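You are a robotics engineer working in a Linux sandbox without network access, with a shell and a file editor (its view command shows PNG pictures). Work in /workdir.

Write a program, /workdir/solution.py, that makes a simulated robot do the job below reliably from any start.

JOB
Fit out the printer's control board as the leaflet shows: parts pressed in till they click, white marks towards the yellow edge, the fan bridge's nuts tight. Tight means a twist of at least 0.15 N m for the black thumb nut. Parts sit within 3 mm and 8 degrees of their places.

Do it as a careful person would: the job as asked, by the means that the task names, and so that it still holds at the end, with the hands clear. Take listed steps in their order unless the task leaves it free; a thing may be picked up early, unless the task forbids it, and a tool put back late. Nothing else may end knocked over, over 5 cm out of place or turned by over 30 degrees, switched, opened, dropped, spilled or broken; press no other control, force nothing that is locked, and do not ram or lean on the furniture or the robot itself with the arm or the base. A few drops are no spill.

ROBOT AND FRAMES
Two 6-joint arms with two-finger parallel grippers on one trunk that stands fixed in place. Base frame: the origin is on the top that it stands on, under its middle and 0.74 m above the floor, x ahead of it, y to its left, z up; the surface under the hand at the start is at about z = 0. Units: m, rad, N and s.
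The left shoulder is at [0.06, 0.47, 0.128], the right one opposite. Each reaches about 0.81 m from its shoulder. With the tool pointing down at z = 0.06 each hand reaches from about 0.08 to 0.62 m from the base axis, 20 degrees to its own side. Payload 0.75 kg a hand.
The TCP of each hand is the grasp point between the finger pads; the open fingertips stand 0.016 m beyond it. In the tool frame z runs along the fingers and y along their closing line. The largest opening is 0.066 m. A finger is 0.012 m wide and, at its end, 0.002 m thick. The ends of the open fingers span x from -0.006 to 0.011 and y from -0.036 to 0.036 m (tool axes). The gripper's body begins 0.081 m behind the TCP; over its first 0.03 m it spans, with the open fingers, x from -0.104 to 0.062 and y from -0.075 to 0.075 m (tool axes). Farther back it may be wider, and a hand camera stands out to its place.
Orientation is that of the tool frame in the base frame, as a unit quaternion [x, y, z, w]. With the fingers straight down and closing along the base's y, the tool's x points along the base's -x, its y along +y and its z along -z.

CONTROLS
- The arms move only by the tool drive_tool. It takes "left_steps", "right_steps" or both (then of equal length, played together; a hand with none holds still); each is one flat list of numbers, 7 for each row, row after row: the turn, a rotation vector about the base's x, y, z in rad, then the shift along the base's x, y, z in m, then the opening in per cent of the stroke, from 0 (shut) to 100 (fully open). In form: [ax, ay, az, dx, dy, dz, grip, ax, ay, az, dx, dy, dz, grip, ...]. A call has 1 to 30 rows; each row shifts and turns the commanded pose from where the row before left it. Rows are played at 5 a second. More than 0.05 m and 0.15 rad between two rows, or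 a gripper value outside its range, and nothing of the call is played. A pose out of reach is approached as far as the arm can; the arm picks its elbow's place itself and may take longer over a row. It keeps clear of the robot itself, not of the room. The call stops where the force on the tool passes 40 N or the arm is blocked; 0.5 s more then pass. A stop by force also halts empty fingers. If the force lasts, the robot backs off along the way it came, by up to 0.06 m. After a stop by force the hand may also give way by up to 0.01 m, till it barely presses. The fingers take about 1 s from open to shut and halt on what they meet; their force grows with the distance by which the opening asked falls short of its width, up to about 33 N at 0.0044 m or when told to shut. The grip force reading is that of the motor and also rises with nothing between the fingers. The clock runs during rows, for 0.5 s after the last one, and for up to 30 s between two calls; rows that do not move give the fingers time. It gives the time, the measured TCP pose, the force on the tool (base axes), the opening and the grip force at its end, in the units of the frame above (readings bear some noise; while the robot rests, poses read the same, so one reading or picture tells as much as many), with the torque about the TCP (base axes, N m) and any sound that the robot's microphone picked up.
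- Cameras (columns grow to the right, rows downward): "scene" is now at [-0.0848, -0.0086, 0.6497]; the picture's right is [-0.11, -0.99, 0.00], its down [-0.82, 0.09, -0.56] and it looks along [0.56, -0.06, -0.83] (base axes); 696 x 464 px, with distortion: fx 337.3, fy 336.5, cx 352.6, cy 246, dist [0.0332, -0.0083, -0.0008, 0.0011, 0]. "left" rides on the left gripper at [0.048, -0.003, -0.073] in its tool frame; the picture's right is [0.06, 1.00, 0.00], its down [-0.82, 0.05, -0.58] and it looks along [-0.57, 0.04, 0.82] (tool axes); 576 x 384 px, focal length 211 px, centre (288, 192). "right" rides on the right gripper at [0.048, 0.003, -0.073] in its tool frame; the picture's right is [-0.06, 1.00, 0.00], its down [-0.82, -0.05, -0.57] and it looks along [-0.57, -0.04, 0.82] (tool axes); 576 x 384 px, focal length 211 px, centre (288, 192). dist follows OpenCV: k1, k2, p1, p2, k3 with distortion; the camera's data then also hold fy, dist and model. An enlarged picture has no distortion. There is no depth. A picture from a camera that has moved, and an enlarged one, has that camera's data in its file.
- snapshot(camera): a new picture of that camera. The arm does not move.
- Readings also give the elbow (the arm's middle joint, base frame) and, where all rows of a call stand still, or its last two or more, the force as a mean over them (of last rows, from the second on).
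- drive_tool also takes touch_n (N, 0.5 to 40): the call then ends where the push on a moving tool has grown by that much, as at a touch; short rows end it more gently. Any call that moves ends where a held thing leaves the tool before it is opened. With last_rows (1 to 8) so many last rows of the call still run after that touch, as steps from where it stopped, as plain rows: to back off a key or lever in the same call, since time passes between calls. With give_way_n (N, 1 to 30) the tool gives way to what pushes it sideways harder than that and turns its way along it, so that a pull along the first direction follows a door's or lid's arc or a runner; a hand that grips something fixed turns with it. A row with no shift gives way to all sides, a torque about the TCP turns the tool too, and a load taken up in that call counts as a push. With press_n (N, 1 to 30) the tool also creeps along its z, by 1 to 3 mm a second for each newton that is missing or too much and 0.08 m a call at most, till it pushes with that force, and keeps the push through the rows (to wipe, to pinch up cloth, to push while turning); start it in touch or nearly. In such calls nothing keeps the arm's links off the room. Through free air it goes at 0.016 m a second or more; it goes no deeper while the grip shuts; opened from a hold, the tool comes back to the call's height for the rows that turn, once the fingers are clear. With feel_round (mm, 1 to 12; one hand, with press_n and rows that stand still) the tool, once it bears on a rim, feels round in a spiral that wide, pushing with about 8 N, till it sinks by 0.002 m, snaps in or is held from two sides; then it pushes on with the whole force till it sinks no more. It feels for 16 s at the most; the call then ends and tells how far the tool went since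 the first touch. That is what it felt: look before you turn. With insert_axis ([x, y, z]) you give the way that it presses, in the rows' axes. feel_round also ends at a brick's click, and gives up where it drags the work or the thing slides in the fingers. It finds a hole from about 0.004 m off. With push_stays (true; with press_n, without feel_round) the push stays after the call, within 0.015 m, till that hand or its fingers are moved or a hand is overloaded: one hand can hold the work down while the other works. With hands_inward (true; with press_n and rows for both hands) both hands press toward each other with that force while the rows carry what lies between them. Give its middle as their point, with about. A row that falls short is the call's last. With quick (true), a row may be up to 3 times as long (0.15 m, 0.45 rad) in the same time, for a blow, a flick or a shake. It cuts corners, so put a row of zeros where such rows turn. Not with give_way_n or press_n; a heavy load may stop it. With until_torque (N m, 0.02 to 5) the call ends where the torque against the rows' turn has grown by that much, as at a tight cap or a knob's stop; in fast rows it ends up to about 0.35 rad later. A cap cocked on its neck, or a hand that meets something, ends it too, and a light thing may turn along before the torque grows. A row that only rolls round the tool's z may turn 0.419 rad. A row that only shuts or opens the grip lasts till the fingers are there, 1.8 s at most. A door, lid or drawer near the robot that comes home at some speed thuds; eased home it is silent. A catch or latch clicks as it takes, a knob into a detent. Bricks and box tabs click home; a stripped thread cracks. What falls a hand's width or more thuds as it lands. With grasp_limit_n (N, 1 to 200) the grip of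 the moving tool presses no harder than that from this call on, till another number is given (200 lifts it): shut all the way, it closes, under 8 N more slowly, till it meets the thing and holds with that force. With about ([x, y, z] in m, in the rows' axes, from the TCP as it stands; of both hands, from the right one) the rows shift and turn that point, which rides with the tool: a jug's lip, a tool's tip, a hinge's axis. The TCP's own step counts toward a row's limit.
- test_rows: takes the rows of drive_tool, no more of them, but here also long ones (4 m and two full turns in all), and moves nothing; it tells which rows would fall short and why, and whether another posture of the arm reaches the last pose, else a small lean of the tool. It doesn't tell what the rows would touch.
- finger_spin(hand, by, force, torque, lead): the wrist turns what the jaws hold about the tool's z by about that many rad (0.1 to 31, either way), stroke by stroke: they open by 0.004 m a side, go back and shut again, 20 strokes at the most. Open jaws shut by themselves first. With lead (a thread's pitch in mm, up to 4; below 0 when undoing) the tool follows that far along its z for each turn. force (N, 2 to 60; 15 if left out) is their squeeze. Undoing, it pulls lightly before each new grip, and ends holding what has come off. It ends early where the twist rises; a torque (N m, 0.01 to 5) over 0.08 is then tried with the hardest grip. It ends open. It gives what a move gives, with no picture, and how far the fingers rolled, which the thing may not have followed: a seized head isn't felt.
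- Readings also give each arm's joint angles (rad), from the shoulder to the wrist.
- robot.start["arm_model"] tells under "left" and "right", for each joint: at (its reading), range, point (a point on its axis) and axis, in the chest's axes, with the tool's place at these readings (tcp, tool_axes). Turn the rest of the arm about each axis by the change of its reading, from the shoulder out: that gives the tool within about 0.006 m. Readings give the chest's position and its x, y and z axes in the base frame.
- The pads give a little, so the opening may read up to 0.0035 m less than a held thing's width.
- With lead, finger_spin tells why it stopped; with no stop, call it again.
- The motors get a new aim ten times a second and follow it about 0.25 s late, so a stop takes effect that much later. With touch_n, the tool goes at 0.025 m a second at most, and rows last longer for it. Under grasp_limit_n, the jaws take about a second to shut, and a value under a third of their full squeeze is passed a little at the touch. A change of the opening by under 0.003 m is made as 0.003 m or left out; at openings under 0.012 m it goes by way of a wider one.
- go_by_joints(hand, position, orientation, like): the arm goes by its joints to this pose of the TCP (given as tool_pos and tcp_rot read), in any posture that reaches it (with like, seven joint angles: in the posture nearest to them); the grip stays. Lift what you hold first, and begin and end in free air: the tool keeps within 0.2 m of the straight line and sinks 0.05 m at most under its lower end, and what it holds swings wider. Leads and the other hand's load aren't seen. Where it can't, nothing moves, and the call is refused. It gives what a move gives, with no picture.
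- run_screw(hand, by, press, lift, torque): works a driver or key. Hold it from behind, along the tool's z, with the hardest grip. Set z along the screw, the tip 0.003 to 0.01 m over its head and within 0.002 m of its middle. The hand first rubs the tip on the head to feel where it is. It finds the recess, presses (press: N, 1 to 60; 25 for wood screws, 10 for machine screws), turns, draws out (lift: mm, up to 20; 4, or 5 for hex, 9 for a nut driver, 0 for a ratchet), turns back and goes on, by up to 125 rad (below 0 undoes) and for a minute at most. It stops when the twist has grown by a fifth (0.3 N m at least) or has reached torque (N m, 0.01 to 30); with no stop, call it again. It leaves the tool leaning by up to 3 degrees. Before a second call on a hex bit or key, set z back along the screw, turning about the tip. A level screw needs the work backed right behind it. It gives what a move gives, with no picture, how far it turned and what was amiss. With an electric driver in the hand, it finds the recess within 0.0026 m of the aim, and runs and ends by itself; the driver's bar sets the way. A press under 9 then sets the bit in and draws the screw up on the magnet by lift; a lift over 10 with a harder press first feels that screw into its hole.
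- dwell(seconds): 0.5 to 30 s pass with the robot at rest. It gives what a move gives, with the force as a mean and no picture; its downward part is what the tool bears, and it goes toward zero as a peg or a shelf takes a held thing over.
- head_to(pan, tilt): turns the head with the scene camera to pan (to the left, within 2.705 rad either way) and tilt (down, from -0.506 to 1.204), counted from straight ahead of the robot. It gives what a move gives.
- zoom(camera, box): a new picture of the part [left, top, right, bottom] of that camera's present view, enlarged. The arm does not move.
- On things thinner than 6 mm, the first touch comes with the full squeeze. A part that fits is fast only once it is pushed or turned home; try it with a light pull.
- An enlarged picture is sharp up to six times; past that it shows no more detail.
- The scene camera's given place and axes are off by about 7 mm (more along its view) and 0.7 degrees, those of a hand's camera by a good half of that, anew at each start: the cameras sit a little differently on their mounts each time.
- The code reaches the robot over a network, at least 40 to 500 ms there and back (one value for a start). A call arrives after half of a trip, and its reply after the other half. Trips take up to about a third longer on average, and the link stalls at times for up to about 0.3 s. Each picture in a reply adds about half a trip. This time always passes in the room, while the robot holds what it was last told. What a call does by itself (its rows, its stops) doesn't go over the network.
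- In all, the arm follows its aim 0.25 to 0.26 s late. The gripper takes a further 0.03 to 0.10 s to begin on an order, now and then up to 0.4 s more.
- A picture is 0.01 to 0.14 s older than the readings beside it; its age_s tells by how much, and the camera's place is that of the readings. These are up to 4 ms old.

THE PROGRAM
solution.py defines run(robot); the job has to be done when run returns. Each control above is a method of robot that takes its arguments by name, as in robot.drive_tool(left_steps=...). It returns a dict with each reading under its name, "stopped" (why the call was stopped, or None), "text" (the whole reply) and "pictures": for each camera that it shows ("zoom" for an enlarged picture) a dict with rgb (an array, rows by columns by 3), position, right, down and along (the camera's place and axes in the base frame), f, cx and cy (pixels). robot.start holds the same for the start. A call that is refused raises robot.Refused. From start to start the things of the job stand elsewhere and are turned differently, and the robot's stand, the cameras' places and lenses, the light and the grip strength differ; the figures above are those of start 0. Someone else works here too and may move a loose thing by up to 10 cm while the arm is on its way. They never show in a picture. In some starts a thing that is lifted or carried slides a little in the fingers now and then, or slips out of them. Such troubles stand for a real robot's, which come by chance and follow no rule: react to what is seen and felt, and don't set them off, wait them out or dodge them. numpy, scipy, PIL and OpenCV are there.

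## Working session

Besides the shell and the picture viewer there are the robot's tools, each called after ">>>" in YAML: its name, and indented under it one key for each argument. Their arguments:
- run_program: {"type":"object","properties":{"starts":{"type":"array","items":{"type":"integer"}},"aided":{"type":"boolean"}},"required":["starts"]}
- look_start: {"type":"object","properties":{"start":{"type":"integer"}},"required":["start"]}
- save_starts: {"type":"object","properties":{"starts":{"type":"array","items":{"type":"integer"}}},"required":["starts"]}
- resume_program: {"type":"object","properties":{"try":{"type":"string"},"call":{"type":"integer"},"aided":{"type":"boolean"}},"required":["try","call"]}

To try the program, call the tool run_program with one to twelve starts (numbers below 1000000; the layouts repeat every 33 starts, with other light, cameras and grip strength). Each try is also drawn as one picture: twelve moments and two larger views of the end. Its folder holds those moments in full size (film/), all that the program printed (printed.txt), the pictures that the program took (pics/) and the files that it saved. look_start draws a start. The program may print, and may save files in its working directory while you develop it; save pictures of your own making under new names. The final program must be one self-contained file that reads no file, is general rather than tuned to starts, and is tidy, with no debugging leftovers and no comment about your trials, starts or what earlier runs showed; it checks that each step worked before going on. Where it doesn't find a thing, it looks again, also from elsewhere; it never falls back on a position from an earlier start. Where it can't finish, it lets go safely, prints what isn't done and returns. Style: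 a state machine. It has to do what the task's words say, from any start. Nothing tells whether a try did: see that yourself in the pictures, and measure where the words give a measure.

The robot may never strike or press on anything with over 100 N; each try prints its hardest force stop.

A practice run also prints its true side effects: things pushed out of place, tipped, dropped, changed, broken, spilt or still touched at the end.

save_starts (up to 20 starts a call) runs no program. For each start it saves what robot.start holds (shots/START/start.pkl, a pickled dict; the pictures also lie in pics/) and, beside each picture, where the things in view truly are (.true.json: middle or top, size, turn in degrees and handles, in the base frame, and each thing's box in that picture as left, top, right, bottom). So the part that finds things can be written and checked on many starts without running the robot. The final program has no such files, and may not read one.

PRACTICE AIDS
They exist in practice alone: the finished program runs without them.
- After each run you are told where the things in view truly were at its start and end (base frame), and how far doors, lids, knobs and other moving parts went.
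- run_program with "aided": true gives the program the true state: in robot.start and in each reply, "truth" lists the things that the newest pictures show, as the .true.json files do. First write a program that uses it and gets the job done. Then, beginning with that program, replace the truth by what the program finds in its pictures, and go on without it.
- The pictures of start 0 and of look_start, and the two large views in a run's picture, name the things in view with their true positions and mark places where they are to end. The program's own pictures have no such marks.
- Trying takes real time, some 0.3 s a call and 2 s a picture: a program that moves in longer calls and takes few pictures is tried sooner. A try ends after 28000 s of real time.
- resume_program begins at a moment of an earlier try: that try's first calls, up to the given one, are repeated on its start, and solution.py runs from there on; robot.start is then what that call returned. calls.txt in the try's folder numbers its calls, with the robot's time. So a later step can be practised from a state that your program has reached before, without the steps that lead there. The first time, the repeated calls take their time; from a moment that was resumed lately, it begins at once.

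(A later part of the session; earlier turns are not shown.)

```bash
cd /workdir; cat src/75_finder.py
```

```text
# ---------------------------------------------------------------------------------------------
# Finding parts
# ---------------------------------------------------------------------------------------------

KINDS = list(dict.fromkeys(kind for kind, _ in PLAN))


def usual_area(kind):
    """About how much of its own colour a part shows."""
    if kind is BRIDGE:
        return 1500.0
    size = kind.body.solids[0][0].max(0) - kind.body.solids[0][0].min(0)
    return max(250.0, 0.6 * float(size @ np.roll(size, 1)))


class Finder:
    """Seeks patches of colour with all cameras, and recognises them from close by."""

    def __init__(self, bench):
        self.bench, self.rig, self.room = bench, bench.rig, bench.room
        self.dismissed = []

    def scan(self, camera, picture):
        """Brings the patches up to date from a picture."""
        bench = self.bench
        known = [(MAST, np.eye(4)), (BASES, np.eye(4)), (LEAFLET, bench.leaflet), (FITTINGS, bench.board)] + bench.mounted()
        known += [(part.kind.body, part.pose) for part in bench.parts if part.holder is not None]
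        known += [thing for arm in self.rig.arms for thing in arm.fingers() + [(PALM, arm.tool)] * (arm is not camera)]
        for spot in find_spots(picture, known, bench.board):
            same = [old for old in bench.spots if old.colour == spot.colour and norm(old.at - spot.at) < 22]
            explained = any(part.kind.body.distance(carry(inverse(part.pose), spot.at)) < 12 for part in bench.parts)
            if not explained and all(old.area < 1.5 * spot.area for old in same):
                bench.spots = [old for old in bench.spots if old not in same] + [spot]

    def survey(self):
        """Looks over the whole bench with the scene camera."""
        for arm in self.rig.arms:
            self.bench.park(arm)
        self.bench.spots = []
        for x, y in itertools.product((170, 450), (-460, -155, 155, 460)):
            self.scan(self.rig.scene, self.rig.scene.close_up(around((x, y, 10), (165, 175, 30))))

    def look_at(self, target, distances, slope=57 * DEG, earlier=()):
        """Brings a hand's camera to look at a point, from another side than earlier cameras. Returns that arm, or None."""
        for arm in sorted(self.rig.arms, key=lambda arm: norm(SHOULDERS[arm.name] - target)):
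            if arm.load is not None:
                continue
            self.bench.make_way(arm)
            postures = self.bench.viewpoints(arm, target, distances, 2500)
            if len(postures):
                eyes = (forward(arm.name, postures) @ arm.mount)[:, :3, 3] - target
                cost = 0.5 * np.abs(postures - arm.joints).max(1) + ((np.arcsin(unit(eyes)[:, 2]) - slope) / (12 * DEG)) ** 2
                cost += (np.linalg.norm(eyes, axis=1) - distances[0]) / 60
                for camera in earlier:
                    cost += 12 * np.maximum(0, unit(eyes) @ unit(camera[:3, 3] - target) - 0.7)
                arm.grip = FULL_OPENING
                self.room.travel(arm, postures[cost.argmin()])
                return arm
        return None

    def look_around(self, target):
        arm = self.look_at(target, (230, 300), 65 * DEG)
        if arm is not None:
            self.scan(arm, arm.snapshot())

    def examine(self, spot):
        """Looks closely at a patch, from up to three sides, and notes the part that it is, if any."""
        bench = self.bench
        bench.spots.remove(spot)
        wanted = [kind for kind in KINDS if kind.colour == spot.colour and kind is not BRIDGE
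                  and sum(kind is k for k, _ in PLAN) > sum(kind is k for k, _ in bench.fitted)]
        at, cameras, best = spot.at, [], None
        for attempt in range(3):
            arm = self.look_at(at, (125, 220), earlier=cameras)
            if arm is None:
                break
            cameras.append(arm.pose)
            found = self.identify(arm, wanted, at, best)
            if found is not None:
                part, fit = found
                agreed = best is not None and best.kind is part.kind and norm(best.middle - part.middle) < 5 and min(
                    angle_between(best.pose @ S @ F, part.pose) for S in part.kind.symmetry for F in (np.eye(4), part.kind.flip)
                    if F is not None) < 10 * DEG
                if agreed or fit.edges > 0.7 and fit.colour > 0.6:
                    return self.note(part)
                best, at = part, np.r_[part.middle[:2], at[2]]
            elif best is None and (attempt or spot.area < 100):
                break
        self.dismissed.append(spot)

    def identify(self, arm, kinds, at, guess):
        """The part of one of these kinds that the hand's camera shows near a point, and its fit; or None."""
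        bench, size = self.bench, max(kind.shape.radius for kind in kinds)
        picture = arm.close_up(around(at, size + 18))
        near, area = patch_near(picture, kinds[0].colour, carry(inverse(arm.pose), at), size + 18)
        if area < 10:
            return None
        near = self.on_bench(picture, near, at[2])
        picture = arm.close_up(around(carry(arm.pose, near), size + 2))
        hidden = bench.covers(arm, kinds)
        fits = [(kind, locate(picture, kind, near, hidden)) for kind in kinds]
        if guess is not None:
            matcher = Matcher(picture, guess.kind.shape, near, hidden)
            fits.append((guess.kind, matcher.track(inverse(arm.pose) @ guess.pose, doubt(0.08, 3))))
        fits = [(kind, fit) for kind, fit in fits if fit.good and fit.score > 60 and fit.seen > 2.5 * kind.shape.radius
                and -12 < bench.afloat(kind, arm.pose @ fit.pose) < 8]
        if not fits:
            return None
        kind, fit = max(fits, key=lambda pair: pair[1].score)
        return Part(kind, arm.pose @ fit.pose), fit

    def on_bench(self, picture, near, height):
        """Moves a point along its line of sight to the height at which a part's middle would be there."""
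        at = on_plane(picture, picture.project(near), height)
        if height < 30:
            on_mat = MAT.distance(carry(inverse(self.bench.mat), (*at[:2], 4))) < 0
            at = on_plane(picture, picture.project(near), 18 if on_mat else 10)
        return carry(inverse(picture.camera), at)

    def note(self, part):
        bench, to_part = self.bench, inverse(part.pose)
        bench.parts = [old for old in bench.parts if norm(old.middle - part.middle) > 15] + [part]
        bench.spots = [spot for spot in bench.spots if part.kind.body.distance(carry(to_part, spot.at)) > 10]

    def examine_bridge(self, spot):
        """Fits the bridge, in any direction, to a patch that may be one of its fans or both."""
        bench = self.bench
        bench.spots.remove(spot)
        self.dismissed.append(spot)
        arm = self.look_at(spot.at, (220, 280), 68 * DEG)
        if arm is None:
            return
        picture = arm.close_up(around(spot.at, (150, 150, 20)))
        matcher, fits = Matcher(picture, BRIDGE.shape, None, bench.covers(arm, spot)), []
        middle = self.on_bench(picture, carry(inverse(arm.pose), spot.at), spot.at[2])
        for angle, fan in itertools.product(np.arange(0, np.pi, 12 * DEG), (-30, 0, 30)):
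            T = pose(arm.pose[:3, :3].T @ spin(2, angle), middle) @ shift((0, fan, -10))
            fits.append((matcher.cues.scorer(T, matcher.sight(T, 150, 200))(np.zeros((1, 6)), middle, 2.0)[0][0], T))
        fits = [matcher.track(T, doubt(0.07, 5)) for _, T in sorted(fits, key=lambda pair: -pair[0])[:4]]
        fit = max(fits, key=lambda fit: fit.score)
        if fit.good and fit.seen > 300:
            self.dismissed.remove(spot)
            self.note(Part(BRIDGE, arm.pose @ fit.pose))

    def looks(self, near):
        """Ever wider searches for patches."""
        if near is not None:
            yield self.look_around(near)
        yield None
        for _ in range(2):
            yield self.survey()
            board = self.bench.board
            places = [carry(board, (x, y, 10 - BOARD_HEIGHT)) for x, y in ((125, 90), (125, -90), (0, 170), (0, -170))]
            places += [carry(board, 10 * Z)] + [np.array([x, side * y, 10.0]) for side in (-1, 1)
                                                for x, y in ((130, 120), (170, 330), (400, 330), (560, 330), (400, 570), (170, 620))]
            for place in places if near is None else sorted(places, key=lambda place: norm(place - near)):
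                yield self.look_around(place)
            self.dismissed = []

    def find(self, kind, near=None):
        """A loose part of this kind; `near` is where one was last seen."""
        bench = self.bench

        def known():
            return [part for part in bench.parts if part.kind is kind]

        def odds(spot):
            away = norm(spot.at - (bench.board[:3, 3] if near is None else near))
            unlikely = away / 200 if near is not None else max(0.0, away - 450) / 200 + 1.5 * over_board(bench.board, spot.at)
            return abs(np.log(spot.area / usual_area(kind))) + unlikely

        if known():
            return known()[0]
        for count, _ in enumerate(self.looks(near)):
            for _ in range(4):
                spots = [spot for spot in bench.spots if spot.colour == kind.colour and odds(spot) < 1.5 + 0.5 * count
                         and not any(old.colour == spot.colour and norm(old.at - spot.at) < 15 for old in self.dismissed)]
                if not spots:
                    break
                (self.examine_bridge if kind is BRIDGE else self.examine)(min(spots, key=odds))
                if known():
                    return known()[0]
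        raise Trouble(f"no {kind.name} is to be found")
```

```bash
cd /workdir; cat src/80_planner.py
```

```text
# ---------------------------------------------------------------------------------------------
# Planning grasps
# ---------------------------------------------------------------------------------------------

SPARE = 4.5       # how far each finger stands off a part before it closes
RELEASE = 2.5     # and how far it opens to let a fitted part go
HAND_OVER = 1.0   # the cost of passing a part on; all costs are in this measure
FETCHING_OUT = 5.0
LUMP = Shape([block(20, 20, (-10, 12), "white")], 4)  # stands for a part that has not been recognised
FINGER_EDGES = np.array([(x0 + back * slope, y0 + back * flare, 16 - back) for back in (0, 1.5, 3, 5, 7, 10, 14, 20, 30, 45)
                         for x0, slope in ((-1.8, -0.36), (8.2, 0.21)) for y0, flare in ((0, 0.1), (1.6, 0.43))]
                        + [(x, y, 16) for x in (0.7, 3.2, 5.7) for y in (0, 1.6)], "f")
PALM_BALLS = np.array([(*middle, radius) for link, middle, radius in ARM_BALLS if link == 6 and middle[2] < -60], "f")


@dataclass
class Grasps:
    """Poses of the tool in a part's frame, with the widths between the fingers and the costs."""
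    tool: np.ndarray
    width: np.ndarray
    cost: np.ndarray
    slant: np.ndarray = None  # by so much the fingers close askew, and turn the part into their line

    def __post_init__(self):
        if self.slant is None:
            self.slant = np.zeros_like(self.cost)

    def __getitem__(self, index):
        return Grasps(*(values[index] for values in vars(self).values()))

    def __len__(self):
        return len(self.cost)

    def __add__(self, other):
        return Grasps(*(np.concatenate(pair) for pair in zip(vars(self).values(), vars(other).values())))

    def dearer(self, cost):
        """Those that stay possible at this further cost."""
        return Grasps(self.tool, self.width, self.cost + cost, self.slant)[np.isfinite(cost)]

    def turned(self, turns):
        """The same holds, for each of some turns that leave the part looking the same."""
        return functools.reduce(Grasps.__add__, [Grasps(S @ self.tool, self.width, self.cost, self.slant) for S in turns])

    def slanted(self, angle):
        return Grasps(self.tool, self.width, self.cost + 4 * abs(angle), np.full(len(self), angle))

    @property
    def closing(self):
        """The tool's poses while the fingers close."""
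        turns = np.broadcast_to(np.eye(4), self.tool.shape).copy()
        turns[..., :3, :3] = spin(0, self.slant)
        return self.tool @ shift(TIP - 3 * Z) @ turns @ shift(3 * Z - TIP)

    def best(self, count):
        return self[np.argsort(self.cost)[:count]]


def seen_from(tools, points):
    """Points in the frames of an array of tools."""
    return (np.asarray(points, "f") - tools[..., None, :3, 3].astype("f")) @ tools[..., :3, :3].astype("f")


def finger_distance(points, width, spare):
    """How far points of the tool's frame lie, at least, from the room that the fingers sweep to take a thing."""
    x, y, back = points[..., 0], np.abs(points[..., 1]) - (width[..., None] / 2).astype("f"), 16 - points[..., 2]
    wide = np.minimum(back, 62)
    sides = np.maximum((-1.8 - 0.36 * wide - x) * 0.94, (x - 8.2 - 0.21 * wide) * 0.98)
    return np.maximum(np.maximum(sides, np.maximum(-back, back - 85)), np.maximum(-y, (y - spare - 1.6 - 0.43 * wide) * 0.92))


def finger_points(points, width):
    """Points given for one shut finger, on both fingers at each of these widths."""
    moved = points + (width[:, None, None] / 2 * Y).astype("f")
    return np.concatenate([moved, moved * np.array([1, -1, 1], "f")], 1)


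def placed(tools, points):
    """Points of each tool's frame in the frame that the tools are given in."""
    return points @ np.swapaxes(tools[..., :3, :3], -1, -2).astype("f") + tools[..., None, :3, 3].astype("f")


@functools.lru_cache(None)
def grasps_of(kind):
    """All ways to pinch a kind of part, the dearer the less of the pads they put on it."""
    pad = np.array([(x, 0, z) for x in np.linspace(-1, 7.4, 7) for z in np.linspace(10.4, 15.6, 7)])
    tools, widths, costs = [], [], []
    for grip, angle, sense in itertools.product(kind.grips, np.arange(24) * 15 * DEG, (-1, 1)):
        low, high, closing = np.array(grip.low, float), np.array(grip.high, float), np.eye(3)[grip.axis]
        R = frame(spin(grip.axis, angle) @ np.roll(closing, 1), sense * closing)
        wide, _, deep = np.abs(R.T) @ (high - low) / 2
        for bite, side in itertools.product((3, 4.2, 6, 8.5, 12), np.arange(-4, 5) * 3.2):
            if abs(side) < wide + 2:
                T = pose(R, (low + high) / 2 + R @ ((side, 0, bite - deep) - TIP))
                inside = np.minimum(carry(T, pad) - low, high - carry(T, pad)).min(1)
                share = np.mean(np.clip(inside / 1.5, 0, 1))
                if share > 0.16:
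                    tools.append(T)
                    widths.append((high - low) @ closing)
                    costs.append(grip.cost + 3 * max(0, 0.5 - share) + 0.2 * (1 - share) + 0.1 * abs(np.sin(2 * angle)))
    grasps = Grasps(np.array(tools), np.array(widths), np.array(costs))
    own = seen_from(grasps.tool, kind.body.points)
    proud = np.abs(own[..., 1]) > grasps.width[:, None] / 2 + 0.3
    free = np.where(proud, finger_distance(own, grasps.width, SPARE), 9).min(1)
    grasps = grasps.dearer(np.where(free > 0.8, 0.3 * np.clip(2 - free, 0, 2), np.inf))
    return grasps.turned(kind.symmetry[:max(1, len(kind.symmetry) // 2)])


def hand_clearance(tools, widths, spare, things):
    """Free room between the hand, in each of these poses, and some things."""
    tips = placed(tools, TIP[None].astype("f"))[:, 0]
    middle = tips.mean(0)
    corners = finger_points(np.array([(x, y, z) for x, z in ((-1.8, 16), (8.2, 16)) for y in (0, spare + 1.6)]
                                     + [(x, spare + 18.8, -24) for x in (-16.2, 16.7)], "f"), widths)
    corners, palm = placed(tools, corners), placed(tools, PALM.corners[None].astype("f"))
    free, edges = np.full(len(tools), 20.0), [np.zeros((0, 3))]
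    for shape, place in things:
        distance = shape.distance(carry(inverse(place), middle))
        if distance < 80:
            free = np.minimum(free, shape.distance(carry(inverse(place), corners)).min(1))
        if distance < 200 and carry(place, shape.hull)[:, 2].max() > middle[2] + 10:
            free = np.minimum(free, shape.distance(carry(inverse(place), palm)).min(1) - 6)
        if distance < 200:
            edges.append(carry(place, shape.points))
    edges = np.vstack(edges)
    away, above = np.linalg.norm(edges[:, :2] - middle[:2], axis=1), edges[:, 2] - tips[:, 2].min()
    close, high = edges[(above > -8) & (away < 45 + 1.5 * above) & (away < 110)], edges[(above > 25) & (away < 200)][::3]
    for k in range(0, len(tools), 200):
        some = slice(k, k + 200)
        if len(close):
            free[some] = np.minimum(free[some], finger_distance(seen_from(tools[some], close), widths[some], spare).min(1))
        if len(high):
            free[some] = np.minimum(free[some], PALM.distance(seen_from(tools[some], high)).min(1) - 6)
    return free


def sharing_cost(first, second):
    """For each pair of grasps, the cost of two hands holding the part like that at once."""
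    cost = np.full((len(first), len(second)), np.inf)
    a, b = np.nonzero(first.tool[:, :3, 2] @ second.tool[:, :3, 2].T < np.cos(68 * DEG))
    palms = [placed(grasps.tool, PALM_BALLS[None, :, :3]) for grasps in (first, second)]
    edges = [placed(grasps.tool, finger_points(FINGER_EDGES, grasps.width)) for grasps in (first, second)]
    for k in range(0, len(a), 3000):
        i, j = a[k:k + 3000], b[k:k + 3000]
        free = finger_distance(seen_from(second.tool[j], edges[0][i]), second.width[j], SPARE).min(1)
        i, j, free = i[free > 0.7], j[free > 0.7], free[free > 0.7]
        free = np.minimum(free, finger_distance(seen_from(first.tool[i], edges[1][j]), first.width[i], SPARE).min(1))
        apart = np.linalg.norm(palms[0][i, :, None] - palms[1][j, None], axis=-1) - PALM_BALLS[:, 3] - PALM_BALLS[:, 3:]
        free = np.minimum(free, apart.min((1, 2)) / 4)
        opposed = np.maximum(0, -(first.tool[i, :3, 2] * second.tool[j, :3, 2]).sum(1) - 0.5)
        cost[i, j] = np.where(free > 0.7, 0.5 * np.clip(2.7 - free, 0, 2) + opposed, np.inf)
    return cost


def strain(postures):
    """The cost of working in these postures: near the joints' limits, stretched, or with a straight wrist."""
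    cost = 4 * np.maximum(0, 0.2 - leeway(postures)) + 2 * np.maximum(0, 0.85 - postures[..., 2]) + 3 * np.maximum(0, 0.7 - postures[..., 4])
    return np.where((leeway(postures) > 0.02) & (postures[..., 2] > 0.45), cost, np.inf)


def lean(tools):
    return np.arccos(np.clip(-tools[..., 2, 2], -1, 1))


class Planner:
    """Finds the cheapest way to get a part from where it is into a hand that can fit it at its seat."""

    def __init__(self, bench, kind, seat):
        self.bench, self.room, self.kind, self.seat = bench, bench.room, kind, shift(seat)
        self.whim = 0.0  # after a failure, costs are shaken by this much to give another plan a chance
        self.targets = {}

    def reach_cost(self, arm, tools):
        postures = backward(arm.name, tools)
        cost = np.maximum(strain(postures), strain(backward(arm.name, tools @ shift(-20 * Z))))
        fine = np.isfinite(cost)
        cost[fine] += np.where(self.room.clearance(arm, postures[fine], True, LINKS) > 5, 0, np.inf)
        return cost + RANDOM.uniform(0, self.whim, len(cost))

    def fitting(self, arm, grasps):
        """The grasps with which an arm can fit the part, at what that costs."""
        bench, kind = self.bench, self.kind
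        grasps = grasps[lean(grasps.tool) < 33 * DEG]
        pad = grasps.tool @ (*(0 * Z if kind is NUT else TIP - 3 * Z), 1)
        grasps = grasps.dearer(0.5 * (lean(grasps.tool) / ((6 if kind is NUT else 14) * DEG)) ** 2
                               + 0.1 * np.linalg.norm(pad[:, :2], axis=1) + self.reach_cost(arm, bench.board @ self.seat @ grasps.tool))
        if len(grasps) == 0:
            return grasps
        things = [(BOARD_BODY, bench.board)] + bench.mounted()
        begun, home = (hand_clearance(bench.board @ self.seat @ shift(lift * Z) @ grasps.tool, grasps.width, RELEASE, things)
                       for lift in (max(2.0, kind.stem - 3), -1.0))
        return grasps.dearer(np.where(begun > 0.8, 0.25 * np.clip(3 - begun, 0, 3) + 0.15 * np.clip(1 - home, 0, 3), np.inf))

    def obstacles(self, part, rise=0.0):
        """The things that stand about on the bench."""
        bench = self.bench
        things = [(HOLDERS, shift(rise * Z) @ bench.mat), (BOARD_BODY, bench.board), (LEAFLET, bench.leaflet)]
        things += [(MAST, np.eye(4)), (BASES, np.eye(4))] + bench.mounted()
        things += [(other.kind.body, other.pose) for other in bench.parts if other is not part]
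        return things + [(LUMP, shift(spot.at)) for spot in bench.spots
                         if spot.area > 120 and spot.at[2] < 30 and norm(spot.at - part.middle) > 25]

    def picking(self, arm, part, slant):
        """The grasps with which an arm can pick the part up, at what that costs."""
        bench, grasps = self.bench, grasps_of(self.kind)
        grasps = grasps.slanted(slant) + grasps.slanted(-slant) if slant else grasps
        grasps = grasps[lean(part.pose @ grasps.closing) < 52 * DEG]
        tools = part.pose @ grasps.closing
        start = carry(inverse(bench.board), part.middle)
        blind = BOARD_BODY.cast(start, (inverse(bench.board) @ tools @ arm.mount)[:, :3, 3] - start)[0] < 1
        grasps = grasps.dearer(0.6 * (lean(tools) / (45 * DEG)) ** 2 + 1.5 * blind + self.reach_cost(arm, tools)).best(900)
        if len(grasps) == 0:
            return grasps
        rise = np.clip(bench.afloat(self.kind, part.pose, bench.floors()), -5, 3)
        tools = part.pose @ grasps.closing
        floor = hand_clearance(tools, grasps.width, SPARE, [(shape, shift(rise * Z) @ place) for shape, place in bench.floors()])
        free = hand_clearance(tools, grasps.width, SPARE, self.obstacles(part, rise))
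        return grasps.dearer(np.where((floor > 0) & (free > -2), 0.2 * np.clip(1.5 - floor, 0, 2) + 0.3 * np.clip(3 - free, 0, 5)
                                      + 2 * (free < 0), np.inf))

    def goals(self, arm, detour):
        """Grasps that an arm may take over, with the cost from there on: to fit the part, or to pass it back."""
        if (arm, detour) not in self.targets:
            grasps = grasps_of(self.kind)
            if detour:
                ends, between = self.goals(self.bench.rig.other(arm), False).best(30), grasps.dearer(RANDOM.uniform(0, 0.25, len(grasps))).best(300)
                onward = (sharing_cost(between, ends) + ends.cost).min(1, initial=np.inf)
                self.targets[arm, detour] = between.dearer(HAND_OVER + onward).best(150)
            else:
                self.targets[arm, detour] = self.fitting(arm, grasps).best(80)
        return self.targets[arm, detour]

    def onward(self, arm, holds, bound=np.inf):
        """The cheapest way on from one of these holds: its cost, the hold, and the other hand's grasp, if it takes over."""
        turned = holds.turned(self.kind.symmetry)
        direct = self.fitting(arm, turned).best(1)
        best = (bound, None, None)
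        if len(direct) and direct.cost[0] < bound:
            k = np.abs(turned.tool - direct.tool[0]).sum((1, 2)).argmin()
            best = (direct.cost[0], holds[k % len(holds)], None)
        holds = holds.best(150)
        for detour in (False, True):
            if best[0] > holds.cost.min() + (1 + detour) * HAND_OVER:
                goals = self.goals(self.bench.rig.other(arm), detour)
                cost = holds.cost[:, None] + HAND_OVER + sharing_cost(holds, goals) + goals.cost
                if cost.size and cost.min() < best[0]:
                    i, j = np.unravel_index(cost.argmin(), cost.shape)
                    best = (cost[i, j], holds[i], goals[j])
        return best

    def first_grasp(self, part):
        """The arm that picks the part up, and its grasp. A part that is hemmed in is first only fetched out."""
        best, choice = np.inf, None
        for slant in (0, 14 * DEG, 27 * DEG):
            for arm in sorted(self.bench.rig.arms, key=lambda arm: norm(SHOULDERS[arm.name] - part.middle)):
                holds = self.picking(arm, part, slant) if best > 3.5 + 4 * slant or not slant else []
                if len(holds):
                    cost, hold, _ = self.onward(arm, holds, best)
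                    if hold is None:
                        hold = holds.best(1)[0]
                        cost = hold.cost + FETCHING_OUT
                    if cost < best:
                        best, choice = cost, (arm, hold)
        if choice is None:
            raise Trouble(f"there is no way to take the {self.kind.name}")
        return choice

    def hold(self, part):
        return Grasps(inverse(part.place)[None], np.array([part.holder.opening + 1.2]), np.zeros(1))

    def best_seat(self, part):
        """The held part's pose in the board's frame when it is fitted, whichever way round suits the arm."""
        costs = [self.fitting(part.holder, self.hold(part).turned([S])).cost.min(initial=np.inf) for S in self.kind.symmetry]
        return self.seat @ self.kind.symmetry[np.argmin(costs)]

    def resting_place(self, part):
        """A tool pose that sets the held part down in the open, as flat as the hand lets it."""
        bench, arm, count = self.bench, part.holder, 400
        faces = ConvexHull(self.kind.body.hull).equations[:, :3] @ part.place[:3, :3].T
        tools = np.tile(np.eye(4), (count, 1, 1))
        downs = np.vstack([Z, faces[faces[:, 2] > np.cos(45 * DEG)]])
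        choice = RANDOM.integers(len(downs), size=count)
        tools[:, :3, :3] = spin(2, RANDOM.uniform(-np.pi, np.pi, count)) @ np.array([align(down, -Z) for down in downs])[choice]
        tools[:, :2, 3] = RANDOM.uniform((130, -330), (480, 330), (count, 2))
        lowest = placed(tools, carry(part.place, self.kind.body.hull)[None])[..., 2].min(1)
        tips = placed(tools, finger_points(FINGER_EDGES, np.full(count, arm.opening + 2 * RELEASE)))[..., 2].min(1)
        edge = MAT.distance(carry(inverse(bench.mat), tools[:, :3, 3] * (1, 1, 0) + 4 * Z))
        tools[:, 2, 3] = np.where(edge < 0, carry(bench.mat, MAT.high)[2], 0) + 1 - np.minimum(lowest, tips)
        middles = placed(tools, carry(part.place, self.kind.shape.middle)[None, None])[:, 0]
        free = np.min([shape.distance(carry(inverse(place), middles)) for shape, place in self.obstacles(part)], 0) - self.kind.shape.radius
        board = BOARD_BODY.distance(carry(inverse(bench.board), middles))
        rim = np.abs(np.abs(carry(inverse(bench.mat), middles)[:, :2]) - MAT.high[:2]).min(1)
        cost = (np.maximum(0, 45 - free) / 10 + np.maximum(0, 90 - board) / 15 + np.maximum(0, lowest - tips) / 4 + 0.5 * (choice == 0)
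                + 2 * (rim < self.kind.shape.radius) + np.abs(middles[:, 1]) / 300 + lean(tools) + self.reach_cost(arm, tools))
        if not np.isfinite(cost).any():
            raise Trouble(f"there is no room for the {self.kind.name}")
        return tools[cost.argmin()]

    def meeting(self, part, grasp):
        """The giver's posture for a hand-over: low, beside the board, and easy for both arms."""
        giver, count = part.holder, 6000
        taker, hold = self.bench.rig.other(giver), inverse(part.place)
        poses = np.tile(np.eye(4), (count, 1, 1))
        poses[:, :3, :3] = Rotation.from_quat(RANDOM.normal(size=(count, 4))).as_matrix()
        poses[:, :3, 3] = RANDOM.uniform((140, -140, 80), (300, 140, 220), (count, 3))
        poses = poses[(lean(poses @ hold) < 105 * DEG) & (lean(poses @ grasp.tool) < 105 * DEG)]
        cost = poses[:, 2, 3] / 150 + np.clip(carry(inverse(self.bench.board), poses[:, :3, 3])[:, 0] + 110, 0, 50) / 50
        for arm, tool in ((giver, hold), (taker, grasp.tool)):
            for back in (0, 55):
                postures = backward(arm.name, poses @ tool @ shift(-back * Z))
                cost += strain(postures) / 2 + 0.1 * np.maximum(0, np.abs(postures[:, 3]) - 1)
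                fine = np.isfinite(cost)
                poses, postures, cost = poses[fine], postures[fine], cost[fine]
                cost += np.where(self.room.clearance(arm, postures, True) > 8, 0, np.inf)
        theirs, radii = arm_balls(taker, backward(taker.name, poses @ grasp.tool), grasp.width)
        postures = backward(giver.name, poses @ hold)
        own, own_radii = arm_balls(giver, postures, giver.opening)
        apart = np.linalg.norm(own[:, :, None] - theirs[:, None], axis=-1) - own_radii[:, None] - radii
        cost += np.where(np.minimum(apart[:, LINKS].min((1, 2)), apart[:, :, LINKS].min((1, 2))) > 15, 0, np.inf)
        if not np.isfinite(cost).any():
            raise Trouble("the hands cannot meet")
        return postures[cost.argmin()]
```

```bash
cd /workdir; cat src/90_job.py; cat dev/debug.py dev/x6.py dev/ed.py dev/lg.sh dev/lib.py
```

```text
# ---------------------------------------------------------------------------------------------
# The job
# ---------------------------------------------------------------------------------------------

class Job:
    """The state machine. Each state is a method that does one step, checks it, and returns the next state."""
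    MOST_FAILURES = 14  # for one part

    def __init__(self, robot):
        self.bench = Bench(robot)
        self.rig, self.room, self.finder = self.bench.rig, self.bench.room, Finder(self.bench)
        self.todo = list(PLAN)
        self.planner = None     # for the part in hand
        self.part = None
        self.last_seen = None   # where that part was, if it has been lost
        self.arm = None         # the arm that last held it
        self.grasp = None       # with which the other hand is to take it over
        self.seat = None        # its pose in the board's frame when it is fitted
        self.failures = self.passes = self.clicks = 0

    def run(self, state):
        while state is not None:
            try:
                state = state()
            except Trouble as trouble:
                print(f"{state.__name__}: {trouble}")
                self.failures += 1
                state = self.recover if self.failures < self.MOST_FAILURES else self.give_up

    # ----- getting ready

    def prepare(self):
        bench = self.bench
        for arm in self.rig.arms:
            self.rig.follow(arm, arm.line(forward(arm.name, arm.home), 35), 1)
        bench.find_board()
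        for arm in self.rig.arms:
            bench.calibrate(arm)
        self.finder.survey()
        return self.locate_bridge

    def locate_bridge(self):
        """The bridge lies among the small parts, so the hands have to know where."""
        self.finder.find(BRIDGE)
        return self.begin_part

    def begin_part(self):
        if not self.todo:
            return self.finish
        self.planner = Planner(self.bench, *self.todo[0])
        self.part = self.last_seen = self.seat = None
        self.failures = 0
        return self.find

    def end_part(self):
        self.bench.parts.remove(self.part)
        self.bench.fitted.append((self.part.kind, self.seat))
        self.todo.pop(0)
        return self.begin_part

    # ----- getting a part into the right hand, the right way round

    def find(self):
        self.part = self.finder.find(self.planner.kind, self.last_seen)
        return self.pick

    def lose(self, why):
        """Forgets the part, but not where it was."""
        part, self.part = self.part, None
        self.last_seen = np.r_[part.middle[:2], BOARD_HEIGHT + 10 if over_board(self.bench.board, part.middle) else 10]
        self.bench.parts.remove(part)
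        if part.holder is not None:
            part.holder.load = None
        raise Trouble(f"the {part.kind.name} {why}")

    def take(self, arm, grasp, back):
        """Closes a hand on the part, after a look from `back` mm short of it. Returns the part's pose in the hand."""
        rig, part = self.rig, self.part
        goal = part.pose @ grasp.closing
        arm.grip = min(FULL_OPENING, grasp.width + 2 * SPARE)
        away = -goal[:3, 2]
        self.room.approach(arm, goal @ shift(-back * Z), *([30 * Z + 15 * away] * (part.holder is None)), 35 * away)
        hold = inverse(part.pose) @ goal
        expected = part.pose
        seen = self.bench.watch(arm, part, 0.04, 3.0)
        if seen is None:
            rig.withdraw(arm, 40 * away)
            if part.holder is not None:
                raise Trouble(f"the other hand does not see the {part.kind.name}")
            self.lose("is not where it was")
        moved, flipped = gap(part.pose, seen, part.kind.shape.middle), angle_between(expected, part.pose) > 1
        if part.holder is None:
            part.place = seen
        if flipped or norm(moved[3:]) > (10 if part.holder is None else 5) or norm(moved[:3]) > 12 * DEG:
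            rig.withdraw(arm, 40 * away)
            raise Trouble(f"the {part.kind.name} is not as it was")
        goal = seen @ hold
        rig.settle(arm, goal @ shift(-(back - 2) * Z), 1.2, 3.0, 2)
        rig.move(arm, goal, 5)
        rig.settle(arm, goal, 0.9, 0.8, 3)
        error = gap(goal, arm.tool, TIP)[3:] @ goal[:3, :3]
        rig.set_grip(arm, 0)
        if not -4.5 < arm.opening - grasp.width < 2.5 or arm.opening < 1:
            rig.set_grip(arm, grasp.width + 2 * SPARE + 3)
            rig.withdraw(arm, 45 * away)
            if part.holder is not None:
                raise Trouble(f"the other hand missed the {part.kind.name}")
            self.lose("was missed")
        return shift(-error * (1, 0, 1)) @ inverse(grasp.tool)

    def pick(self):
        part, self.passes, self.seat = self.part, 0, None
        try:
            arm, grasp = self.planner.first_grasp(part)
        except Trouble:
            self.lose("cannot be taken as it seems to lie")
        self.bench.make_way(arm)
        part.place, part.holder, arm.load = self.take(arm, grasp, 17), arm, part
        self.rig.withdraw(arm, 40 * Z, 8)
        return self.inspect

    def inspect(self):
        """Sees how the part sits in the hand, and decides how to go on."""
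        part = self.part
        self.measure_hold(0.07, 1.5)
        _, hold, self.grasp = self.planner.onward(part.holder, self.planner.hold(part))
        if hold is None or self.grasp is not None and self.passes >= 4:
            return self.put_down
        if self.grasp is not None:
            return self.hand_over
        self.seat = self.planner.best_seat(part)
        return {BRIDGE: self.lay_bridge, NUT: self.start_nut}.get(part.kind, self.insert)

    def measure_hold(self, angle, distance, picture=None):
        part, arm = self.part, self.part.holder
        if arm.opening < 1:
            self.lose("has slipped out")
        seen = self.bench.watch(arm, part, angle, distance, picture)
        if seen is None:
            seen = self.bench.watch(arm, part, 0.2, 4.0)
        if seen is None and part.kind is not BRIDGE:
            picture = arm.close_up(around(carry(arm.tool, TIP), part.kind.shape.radius + 15))
            near, _ = patch_near(picture, part.kind.colour, carry(inverse(arm.mount), TIP), 30)
            fit = locate(picture, part.kind, near, self.bench.covers(arm, part))
            seen, part.sure = arm.pose @ fit.pose if fit.good else None, 0.0
        if seen is None:
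            raise Trouble(f"the {part.kind.name} is not to be made out in the hand")
        part.place = inverse(arm.tool) @ seen

    def hand_over(self):
        part, grasp, giver = self.part, self.grasp, self.part.holder
        taker = self.rig.other(giver)
        self.passes += 1
        self.bench.make_way(giver)
        self.room.travel(giver, self.planner.meeting(part, grasp))
        held = self.take(taker, grasp, 20)
        part.place, part.holder, giver.load, taker.load = held, taker, None, part
        self.rig.set_grip(giver, giver.opening + 1.2 + 2 * SPARE)
        self.rig.withdraw(giver, -60 * giver.tool[:3, 2], 8)
        return self.inspect

    def let_go(self, spare):
        part, arm = self.part, self.part.holder
        self.rig.relax(arm)
        part.place, part.holder, arm.load, self.arm = part.pose, None, None, arm
        self.rig.set_grip(arm, arm.opening + 1.2 + 2 * spare)
        self.rig.withdraw(arm, -22 * arm.tool[:3, 2], 5)

    def set_down(self):
        arm = self.part.holder
        self.bench.make_way(arm)
        goal = self.planner.resting_place(self.part)
        self.room.approach(arm, shift(6 * Z) @ goal, 40 * Z)
        self.rig.settle(arm, goal, 3, 1, 2)
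        self.let_go(SPARE)
        self.rig.withdraw(arm, 30 * Z)

    def put_down(self):
        """Sets the part down in the open, to take it anew."""
        self.set_down()
        self.lose("had to be set down")

    # ----- pressing a part in

    def see_socket(self, arm, picture, hidden):
        """The seat's pose in the base frame, as this picture shows it."""
        bench, pivot = self.bench, self.seat[:3, 3]
        matcher, expected = Matcher(picture, BOARD, None, hidden), inverse(arm.pose) @ bench.board
        for slack in (1.0, 4.0):
            fit = matcher.track(expected, 1.5 * bench.calibration.spread(arm, pivot) + doubt(0.004 * slack, slack), pivot, 3, 0.5)
            if fit.edges > 0.35:
                return arm.pose @ fit.pose @ self.seat
        raise Trouble("the socket is not to be made out")

    def socket_picture(self, arm):
        return arm.close_up(np.vstack([around(carry(self.bench.board, self.seat[:3, 3]), 32), carry(self.part.pose, self.part.kind.shape.hull)]))

    def sight(self):
        """Sees the held part and its socket in one picture. Returns the seat's pose in the base frame."""
        arm = self.part.holder
        picture = self.socket_picture(arm)
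        self.measure_hold(0.03, 0.7, picture)
        return self.see_socket(arm, picture, self.bench.covers(arm))

    def offset(self, socket):
        """The held part's turn from its seat, and where the end of its stem is from the socket's mouth."""
        end = (0, 0, -self.part.kind.stem)
        T = inverse(socket) @ self.part.pose
        return turn_vector(T[:3, :3]), carry(T, end)

    def insert(self):
        rig, part, arm = self.rig, self.part, self.part.holder
        stem = part.kind.stem

        def hover(socket, height):
            return socket @ shift((stem + height) * Z) @ inverse(part.place)

        self.bench.make_way(arm)
        self.clicks = rig.clicks
        self.room.approach(arm, hover(self.bench.board @ self.seat, 7), 45 * Z, 25 * Z)
        socket = self.sight()
        for _ in range(6):
            end, down = carry(part.place, (0, 0, -stem)), -socket[:3, 2]
            rig.settle(arm, hover(socket, 2.5), 0.55, 1.5, 6, end)
            rig.move(arm, hover(socket, -1.5), 2)
            rig.push(arm, carry(arm.tool, end), [4 * down] * 3)
            socket = self.sight()
            turned, at = self.offset(socket)
            if at[2] < -1.2 or norm(at[:2]) + 10 * abs(turned[2]) < 1.1:
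                for force in (10, 16, 22):
                    stopped = rig.push(arm, carry(arm.tool, end), [force * down] * 4)["stopped"]
                    if stopped or rig.clicks > self.clicks or self.offset(socket)[1][2] > -1.0 and force > 10:
                        break
                if rig.clicks > self.clicks or self.offset(socket)[1][2] < -2.5:
                    return self.release
            rig.relax(arm)
            rig.move(arm, hover(socket, 4), 3)
            socket = self.sight()
        raise Trouble(f"the {part.kind.name} does not go in")

    def release(self):
        self.let_go(RELEASE)
        return self.check

    def misfit(self):
        """Looks at the part that has been let go. Returns its turn and shift from its seat."""
        bench, part, arm = self.bench, self.part, self.arm
        picture = self.socket_picture(arm)
        seen = bench.watch(arm, part, 0.04, 1.5, picture)
        if seen is None:
            self.rig.withdraw(arm, 40 * Z)
            self.lose("is not at its place")
        part.place = seen
        socket = self.see_socket(arm, picture, bench.covers(arm) + in_view(arm, [(part.kind.body, seen)]))
        return min((gap(np.eye(4), inverse(socket) @ seen @ S) for S in part.kind.symmetry), key=lambda error: norm(error[:3]))

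    def check(self):
        """Looks whether the part sits home; it is pressed on till it has clicked."""
        error = self.misfit()
        if norm(error[3:5]) > 2.5 or norm(error[:3]) > 14 * DEG:
            self.rig.withdraw(self.arm, 40 * Z)
            raise Trouble(f"the {self.part.kind.name} sits askew")
        if self.rig.clicks > self.clicks:
            self.rig.withdraw(self.arm, 30 * Z)
            return self.end_part
        return self.press

    def press(self):
        """Presses the part home with the shut fingertips."""
        rig, part, arm = self.rig, self.part, self.arm
        top, down = carry(part.pose, part.kind.top), -self.bench.board[:3, 2]
        rig.set_grip(arm, 0)
        over = shift(top - carry(arm.tool, TIP)) @ arm.tool
        rig.move(arm, shift(4 * Z) @ over, 6)
        rig.settle(arm, shift(3 * Z) @ over, 0.8, 1.5, 3)
        rig.move(arm, shift(-1 * Z) @ over, 2)
        for force in (10, 17, 24, 30):
            if rig.push(arm, carry(arm.tool, TIP), [force * down] * 4)["stopped"] or rig.clicks > self.clicks:
                break
        rig.relax(arm)
        rig.withdraw(arm, 20 * Z, 6)
        rig.set_grip(arm, 30)
        if rig.clicks == self.clicks:
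            raise Trouble(f"the {part.kind.name} does not click")
        return self.check

    # ----- the bridge and its nuts

    def lay_bridge(self):
        return None

    def start_nut(self):
        return None

    # ----- when things go wrong

    def recover(self):
        if self.bench.leaflet is None:
            return self.prepare
        if self.planner is None:
            return self.locate_bridge
        self.planner.whim, self.planner.targets = 0.1 * self.failures, {}
        for arm in self.rig.arms:
            self.rig.relax(arm)
        part = self.part
        if part is None:
            return self.find
        if part.holder is None:
            return self.pick
        if self.seat is not None and self.rig.clicks > self.clicks:
            return self.release
        taker = self.rig.other(part.holder)
        if norm(taker.tool[:3, 3] - part.middle) < 80:
            self.rig.set_grip(taker, max(taker.grip, taker.opening + 2 * SPARE))
            self.rig.withdraw(taker, -50 * taker.tool[:3, 2])
        elif over_board(self.bench.board, part.middle):
            self.rig.withdraw(part.holder, 25 * Z)
        return self.put_down if self.failures % 4 == 0 and part.holder.opening > 1 else self.inspect

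    def give_up(self):
        """Lets go of everything, and says what is left."""
        print("Not done:", ", ".join(kind.name for kind, _ in self.todo))
        with contextlib.suppress(Trouble):
            if self.part is not None and self.part.holder is not None:
                self.set_down()
        return self.finish

    def finish(self):
        for arm in self.rig.arms:
            with contextlib.suppress(Trouble):
                self.bench.park(arm)
        return None


def run(robot):
    job = Job(robot)
    job.run(job.prepare)
# development aids, appended to the program
import pickle as _pickle, time as _time, sys as _sys
_sys.path.insert(0,'/workdir/dev')
np.set_printoptions(precision=2,suppress=True,linewidth=170)
_LOG=open('log.txt','w',buffering=1); _CLOCK=[0.0,0]
_VERBOSE=[False]; _LAST=[]; _PIC=[]
def say(*a): print('[%4.0f #%d]'%tuple(_CLOCK),*a,file=_LOG)
def _wrap(cls,name,after=None,before=None):
    f=getattr(cls,name)
    def g(self,*a,**k):
        if before: before(self,*a,**k)
        r=f(self,*a,**k)
        if after: after(r,self,*a,**k)
        return r
    setattr(cls,name,g)
def _called(r,self,control,**k):
    _CLOCK[0]=r['clock']; _CLOCK[1]+=1
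    if 'truth' in r: TRUTH[:]=r['truth']
    extra=[l for l in r['text'].split('\n') if not l.startswith(('clock','left_','right_','chest','head pan','left joints','right joints','truth'))]
    if r['stopped'] or extra: say('   reply',control,r['stopped'],' | '.join(extra)[:400])
    _pickle.dump(dict(n=_CLOCK[1],control=control,args=k,clock=r['clock'],stopped=r['stopped'],arms={a.name:dict(motors=a.motors,joints=a.joints,aim=a.aim,tool=a.tool,force=a.force,torque=np.array(r[a.name+'_torque']),opening=a.opening) for a in self.arms}),_CALLS); _CALLS.flush()
TRUTH=[]; _CALLS=open('calls.pkl','wb')
_wrap(Rig,'call',_called)
def _developed(P,self,shot):
    _CLOCK[1]+=1; P.number=_CLOCK[1]; P.white=self.white; P.cam=self.name; _PIC[:]=[P]
_wrap(Camera,'develop',_developed)
def _name(shape):
    for k,v in globals().items():
        for o in (v.values() if isinstance(v,dict) else v if isinstance(v,list) else [v]):
            if o is shape: return k
            if isinstance(o,Kind) and o.shape is shape: return o.name
    return 'other'
def _tracked(fit,self,T,spread,pivot=None,*a,**k):
    P=self.picture; pv=self.shape.middle if pivot is None else pivot; g=twice(T).T@gap(T,fit.pose,pv); sd=np.sqrt(np.diag(fit.covariance))
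    if _VERBOSE[0]: say('   track',getattr(P,'cam',''),getattr(P,'number',''),_name(self.shape),'e %.2f c %.2f seen %.0f'%(fit.edges,fit.colour,fit.seen),'moved',g[:3]/DEG,g[3:],'sd',sd[:3]/DEG,sd[3:])
    _LAST[:]=[fit,self]
_wrap(Matcher,'track',_tracked)
# state saving for resumed runs
def _known():
    out={}
    for k,v in globals().items():
        for n,o in (v.items() if isinstance(v,dict) else enumerate(v) if isinstance(v,list) else [(None,v)]):
            if k.startswith('_'): continue
            if isinstance(o,(Kind,Shape)): out[(k,n)]=o
            if isinstance(o,Kind):
                for j,g in enumerate(o.grips): out[(k,n,j)]=g
    for k,v in globals().items():
        if isinstance(v,type) and v.__module__==Shape.__module__ : out[('class',k)]=v
    return out
def save(b,tag):
    known={id(o):k for k,o in _known().items()}; rb=(b.bench if hasattr(b,'bench') else b).rig.robot; known[id(rb)]='robot'
    class Pk(_pickle.Pickler):
        def persistent_id(self,o): return known.get(id(o))
        def reducer_override(self,o):
            if isinstance(o,Picture): return (type(o),(o.rgb[:1,:1],o.focal,o.centre,o.camera),{'size':o.size})
            if isinstance(o,Planner): return (type(o),(o.bench,o.kind,o.seat[:3,3]))
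            return NotImplemented
    with open('state_%s.pkl'%tag,'wb') as f: Pk(f).dump((b,SAG,list(_CLOCK),list(TRUTH)))
    say('saved',tag)
def load(robot,path):
    known=_known(); known['robot']=robot
    class Up(_pickle.Unpickler):
        def persistent_load(self,k): return known[k]
    b,sag,clock,truth=Up(open('/workdir/runs/'+path,'rb')).load(); SAG[:]=sag; _CLOCK[:]=clock; TRUTH[:]=truth
    return b
_PICS=open('pics.pkl','wb')
def keep(P,tag,**k): _pickle.dump(dict(tag=tag,n=P.number,cam=P.cam,white=P.white,focal=P.focal,centre=P.centre,camera=P.camera,jpg=cv2.imencode('.jpg',np.clip(P.rgb*P.white+0.5,0,255).astype('u1'),[1,97,cv2.IMWRITE_JPEG_SAMPLING_FACTOR,cv2.IMWRITE_JPEG_SAMPLING_FACTOR_444])[1],**k),_PICS); _PICS.flush()
def report(b):
    c=b.calibration; sd=np.sqrt(np.diag(c.covariance)); u=np.r_[[1/DEG]*3,1,1,1]
    say('board',c.board[:3,3],turn_vector(c.board[:3,:3])/DEG,'sd',sd[c.slots['board']]*u)
    for a in b.rig.arms: say(a.name,a.offsets/DEG,'sd',sd[c.slots[a.name+' joints']]/DEG,'mount',a.mount[:3,3],'sd',sd[c.slots[a.name]]*u,a.white)

def _hid(h): return [(s.solids,p) for s,p in h]
def _watch(f):
    def g(self,camera,part,angle,distance,picture=None):
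        before=part.pose; sure=part.sure; fits=[]; tr=Matcher.track
        def t(m,*a,**k): r=tr(m,*a,**k); fits.append(r); return r
        Matcher.track=t
        try: r=f(self,camera,part,angle,distance,picture)
        finally: Matcher.track=tr
        fit=fits[0] if r is None else min(fits,key=lambda q:np.abs(camera.pose@q.pose-r).sum()); P=picture or _PIC[0]
        d=gap(np.eye(4),inverse(part.pose)@camera.pose@fit.pose,part.kind.shape.middle)
        say('  watch',camera.name,part.kind.name,'OK' if r is not None else 'BAD','e %.2f c %.2f seen %.0f sure %.0f'%(fit.edges,fit.colour,fit.seen,part.sure),'FLIP'*(angle_between(before,part.pose)>1),'moved',d[:3]/DEG,d[3:])
        keep(P,'watch' if r is not None else 'BAD',T=fit.pose,kind=part.kind.name,prior=inverse(camera.pose)@before,doubt=(angle,distance),hidden=_hid(self.covers(camera,part)))
        return r
    return g
Bench.watch=_watch(Bench.watch)
def _locate(f):
    def g(picture,kind,near,hidden):
        fit=f(picture,kind,near,hidden); T=picture.camera@fit.pose
        say('  locate',kind.name,'e %.2f c %.2f seen %.0f score %.0f'%(fit.edges,fit.colour,fit.seen,fit.score),carry(T,kind.shape.middle),'tilt %.0f'%(np.arccos(T[2,2])/DEG))
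        keep(picture,'locate' if fit.good else 'no',T=fit.pose,kind=kind.name,near=near,hidden=_hid(hidden)); return fit
    return g
locate=_locate(locate)
def _state(name):
    f=getattr(Job,name)
    def g(self):
        if name=='begin_part': save(self,str(len(self.bench.fitted)))
        if name in ('insert','lay_bridge','start_nut','tighten'): save(self,name+str(len(self.bench.fitted)))
        say('STATE',name,self.todo[0][0].name if self.todo else '','cpu %.0f'%_time.process_time())
        try: return f(self)
        except Trouble as t: say('TROUBLE',t); raise
    g.__name__=name; setattr(Job,name,g)
for _n in 'prepare locate_bridge begin_part find pick inspect hand_over insert release check press recover give_up finish lay_bridge start_nut tighten put_down'.split():
    if hasattr(Job,_n): _state(_n)
_wrap(Finder,'examine',before=lambda s,spot:say(' examine',spot))
_wrap(Finder,'examine_bridge',lambda r,s,spot:(say(' bridge',spot,'e %.2f c %.2f'%(_LAST[0].edges,_LAST[0].colour),[p.middle for p in s.bench.parts if p.kind is BRIDGE]),keep(_PIC[0],'bridge',T=inverse(_PIC[0].camera)@s.bench.parts[-1].pose if s.bench.parts else _LAST[0].pose,kind=BRIDGE.name)))
_wrap(Finder,'look_around',lambda r,s,t:(say(' look around',t),keep(_PIC[0],'around')))
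_wrap(Finder,'survey',lambda r,s:say(' survey',' '.join('%s(%.0f,%.0f):%.0f'%(q.colour,*q.at[:2],q.area) for q in s.bench.spots)))
def _g(g): return 'None' if g is None else 'z %s y %s tip %s w %.1f c %.2f'%(g.tool[:3,2],g.tool[:3,1],carry(g.tool,TIP),g.width,g.cost)
_wrap(Planner,'first_grasp',lambda r,s,part:say(' first grasp',r[0].name,_g(r[1]),'lean %.0f slant %.0f'%(lean(part.pose@r[1].tool)/DEG,r[1].slant/DEG)))
_wrap(Job,'inspect',lambda r,s:say(' next grasp',_g(s.grasp),'| held',_g(s.planner.hold(s.part)[0])))
Job.inspect.__name__='inspect'
_wrap(Planner,'meeting',lambda r,s,part,g:say(' meeting',forward(part.holder.name,r)[:3,3],r))
_wrap(Rig,'set_grip',lambda r,s,arm,o,**k:say('  grip',arm.name,'%.1f -> %.1f'%(o,arm.opening)))
_wrap(Rig,'settle',lambda r,s,arm,goal,across=0,along=0,tries=0,point=TIP:say('  settled',r,twice(goal).T@gap(goal,arm.tool,point)*np.r_[[1/DEG]*3,1,1,1]))
_SOCKET=[]
def _sighted(S,s):
    _SOCKET[:]=[S,s]; t,a=s.offset(S); fit=_LAST[0]; d=gap(s.bench.board@s.seat,S)
    say('  sight e %.2f seen %.0f'%(fit.edges,fit.seen),'board off',d[:3]/DEG,d[3:],'=> turn',t/DEG,'end',a); keep(_LAST[1].picture,'board',T=fit.pose,kind='board',hidden=_hid(_LAST[1].hidden))
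_wrap(Job,'sight',_sighted)
def _pushed(r,s,arm,point,forces,sways=None):
    e=''
    if _SOCKET and _SOCKET[1].part is not None and _SOCKET[1].part.holder is arm: t,a=_SOCKET[1].offset(_SOCKET[0]); e='turn %s end %s'%(t/DEG,a)
    say('  push %.0f'%norm(forces[-1]),'F',arm.force,e or carry(arm.tool,TIP),'open %.1f'%arm.opening)
_wrap(Rig,'push',_pushed)
_wrap(Job,'misfit',lambda r,s:say('  sits',r[:3]/DEG,r[3:]))
def run(robot):
    job=Job(robot); job.MOST_FAILURES=4
    s=int(os.getcwd().split('start')[-1])
    job.todo=[PLAN[k] for k in {0:(0,5,6),1:(2,10,11),2:(8,13,9),3:(7,15,12)}[s%4]]
    job.run(job.prepare)
def sub(path, old, new):
    path='/workdir/'+path; s=open(path).read(); assert s.count(old)==1, (path, s.count(old), old[:70]); open(path,'w').write(s.replace(old,new))
def between(path, start, end, new):
    path='/workdir/'+path; s=open(path).read(); assert s.count(start)==1, (path, s.count(start), start[:70]); a=s.index(start); b=s.index(end,a+1) if end else len(s); open(path,'w').write(s[:a]+new+s[b:])
#!/bin/bash
# lg.sh RUN from to [pattern]
awk -v a=$2 -v b=$3 '{s=$0; sub(/^\[ */,"",s); t=s+0; if(t>=a&&t<=b) print}' /workdir/runs/$1/log.txt | grep -v -E "saved|survey" | grep -E "${4:-.}" | sed -E 's/ +/ /g; s/\[ /[/g; s/ \]/]/g; s/Spot\(colour=//; s/at=array//' | cut -c1-${W:-170}
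import sys,pickle,time,glob,json; sys.path.insert(0,'/workdir/dev')
for _f in sorted(glob.glob('/workdir/src/*.py')): exec(compile(open(_f).read(),_f,'exec'))
from mont import mont,lab
np.set_printoptions(precision=2,suppress=True,linewidth=160)
def show(pic,scale=1,gamma=0.75): return cv2.resize((np.clip(pic.rgb[:,:,::-1]*0.85,0,1)**gamma*255).astype('u1'),None,fx=scale,fy=scale,interpolation=cv2.INTER_CUBIC)
def over(im,shape,pic,T,scale=1,colour=(255,255,0),size=10):
    s=shape.sight(inverse(T)[:3,3],np.array([[0,0,1.]]),1,None,3000); Pc=carry(T,s.edge)
    for u in (pic.project(Pc[Pc[:,2]>5])+.5)*scale-.5:
        if np.abs(u).max()<5000: cv2.circle(im,tuple(int(x) for x in np.round(u*16)),size,colour,-1,cv2.LINE_AA,4)
    return im
def draw(shape,pic,T,scale=1): return over(show(pic,scale),shape,pic,T,scale)
def tool_of(r,h): return pose(Rotation.from_quat(r[h+'_tcp_rot']).as_matrix(),1000*np.array(r[h+'_tool_pos']))
def stream(path):
    out=[]
    with open(path,'rb') as f:
        while True:
            try: out.append(pickle.load(f))
            except EOFError: return out
class Lazy(dict):
    def __missing__(self,k):
        if k!='P': raise KeyError(k)
        return Picture((self['rgb'] if 'rgb' in self else cv2.imdecode(self['jpg'],1)).astype('f')/np.asarray(self['white'],'f'),self['focal'],self['centre'],self['camera'])
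def pics(run):
    out=stream('/workdir/runs/%s/pics.pkl'%run)
    return [Lazy(d) for d in out]
KIND={k.name:k for v in list(globals().values()) for k in (v.values() if isinstance(v,dict) else v if isinstance(v,list) else [v]) if isinstance(k,Kind)}
def sheet(run,sel=None,cols=4,w=440,out='v/a.png'):
    L=pics(run); ims=[]
    for k,d in enumerate(L):
        if sel is not None and not (sel(d) if callable(sel) else d['n'] in sel): continue
        im=show(d['P'])
        if 'T' in d: over(im,BOARD if d['kind']=='board' else KIND[d['kind']].shape,d['P'],d['T'])
        ims.append(lab(im,'#%d %s'%(d['n'],d['tag'])))
    cv2.imwrite('/workdir/'+out,mont(ims,cols,w)); print(len(L),'pictures')
def state(path):
    known={}
    for k,v in list(globals().items()):
        if k.startswith('_'): continue
        for n,o in (v.items() if isinstance(v,dict) else enumerate(v) if isinstance(v,list) else [(None,v)]):
            if isinstance(o,(Kind,Shape)): known[(k,n)]=o
            if isinstance(o,Kind):
                for j,g in enumerate(o.grips): known[(k,n,j)]=g
        if isinstance(v,type): known[('class',k)]=v
    known['robot']=None
    class Up(pickle.Unpickler):
        def persistent_load(self,k): return known[k]
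    b,sag,clock,truth=Up(open('/workdir/runs/'+path,'rb')).load(); SAG[:]=sag
    return b
def rect(d,origin,u,v,half=13,s=14,gamma=0.6,T=None):
    P=d['P']; g=np.arange(-half*s,half*s)/s; pts=np.array(origin)+g[None,:,None]*np.array(u)+g[:,None,None]*np.array(v)
    px=P.project(carry(d['T'] if T is None else T,pts)).astype('f'); im=cv2.remap(show(P,gamma=gamma),px,None,cv2.INTER_CUBIC)
    for k in range(-half,half+1):
        c=(0,0,255) if k%5==0 else (255,255,0); L=10 if k%5==0 else 5; x=(k+half)*s
        cv2.line(im,(x,half*s-L),(x,half*s+L),c); cv2.line(im,(half*s-L,x),(half*s+L,x),c)
    return lab(im,'#%d'%d['n'])
```

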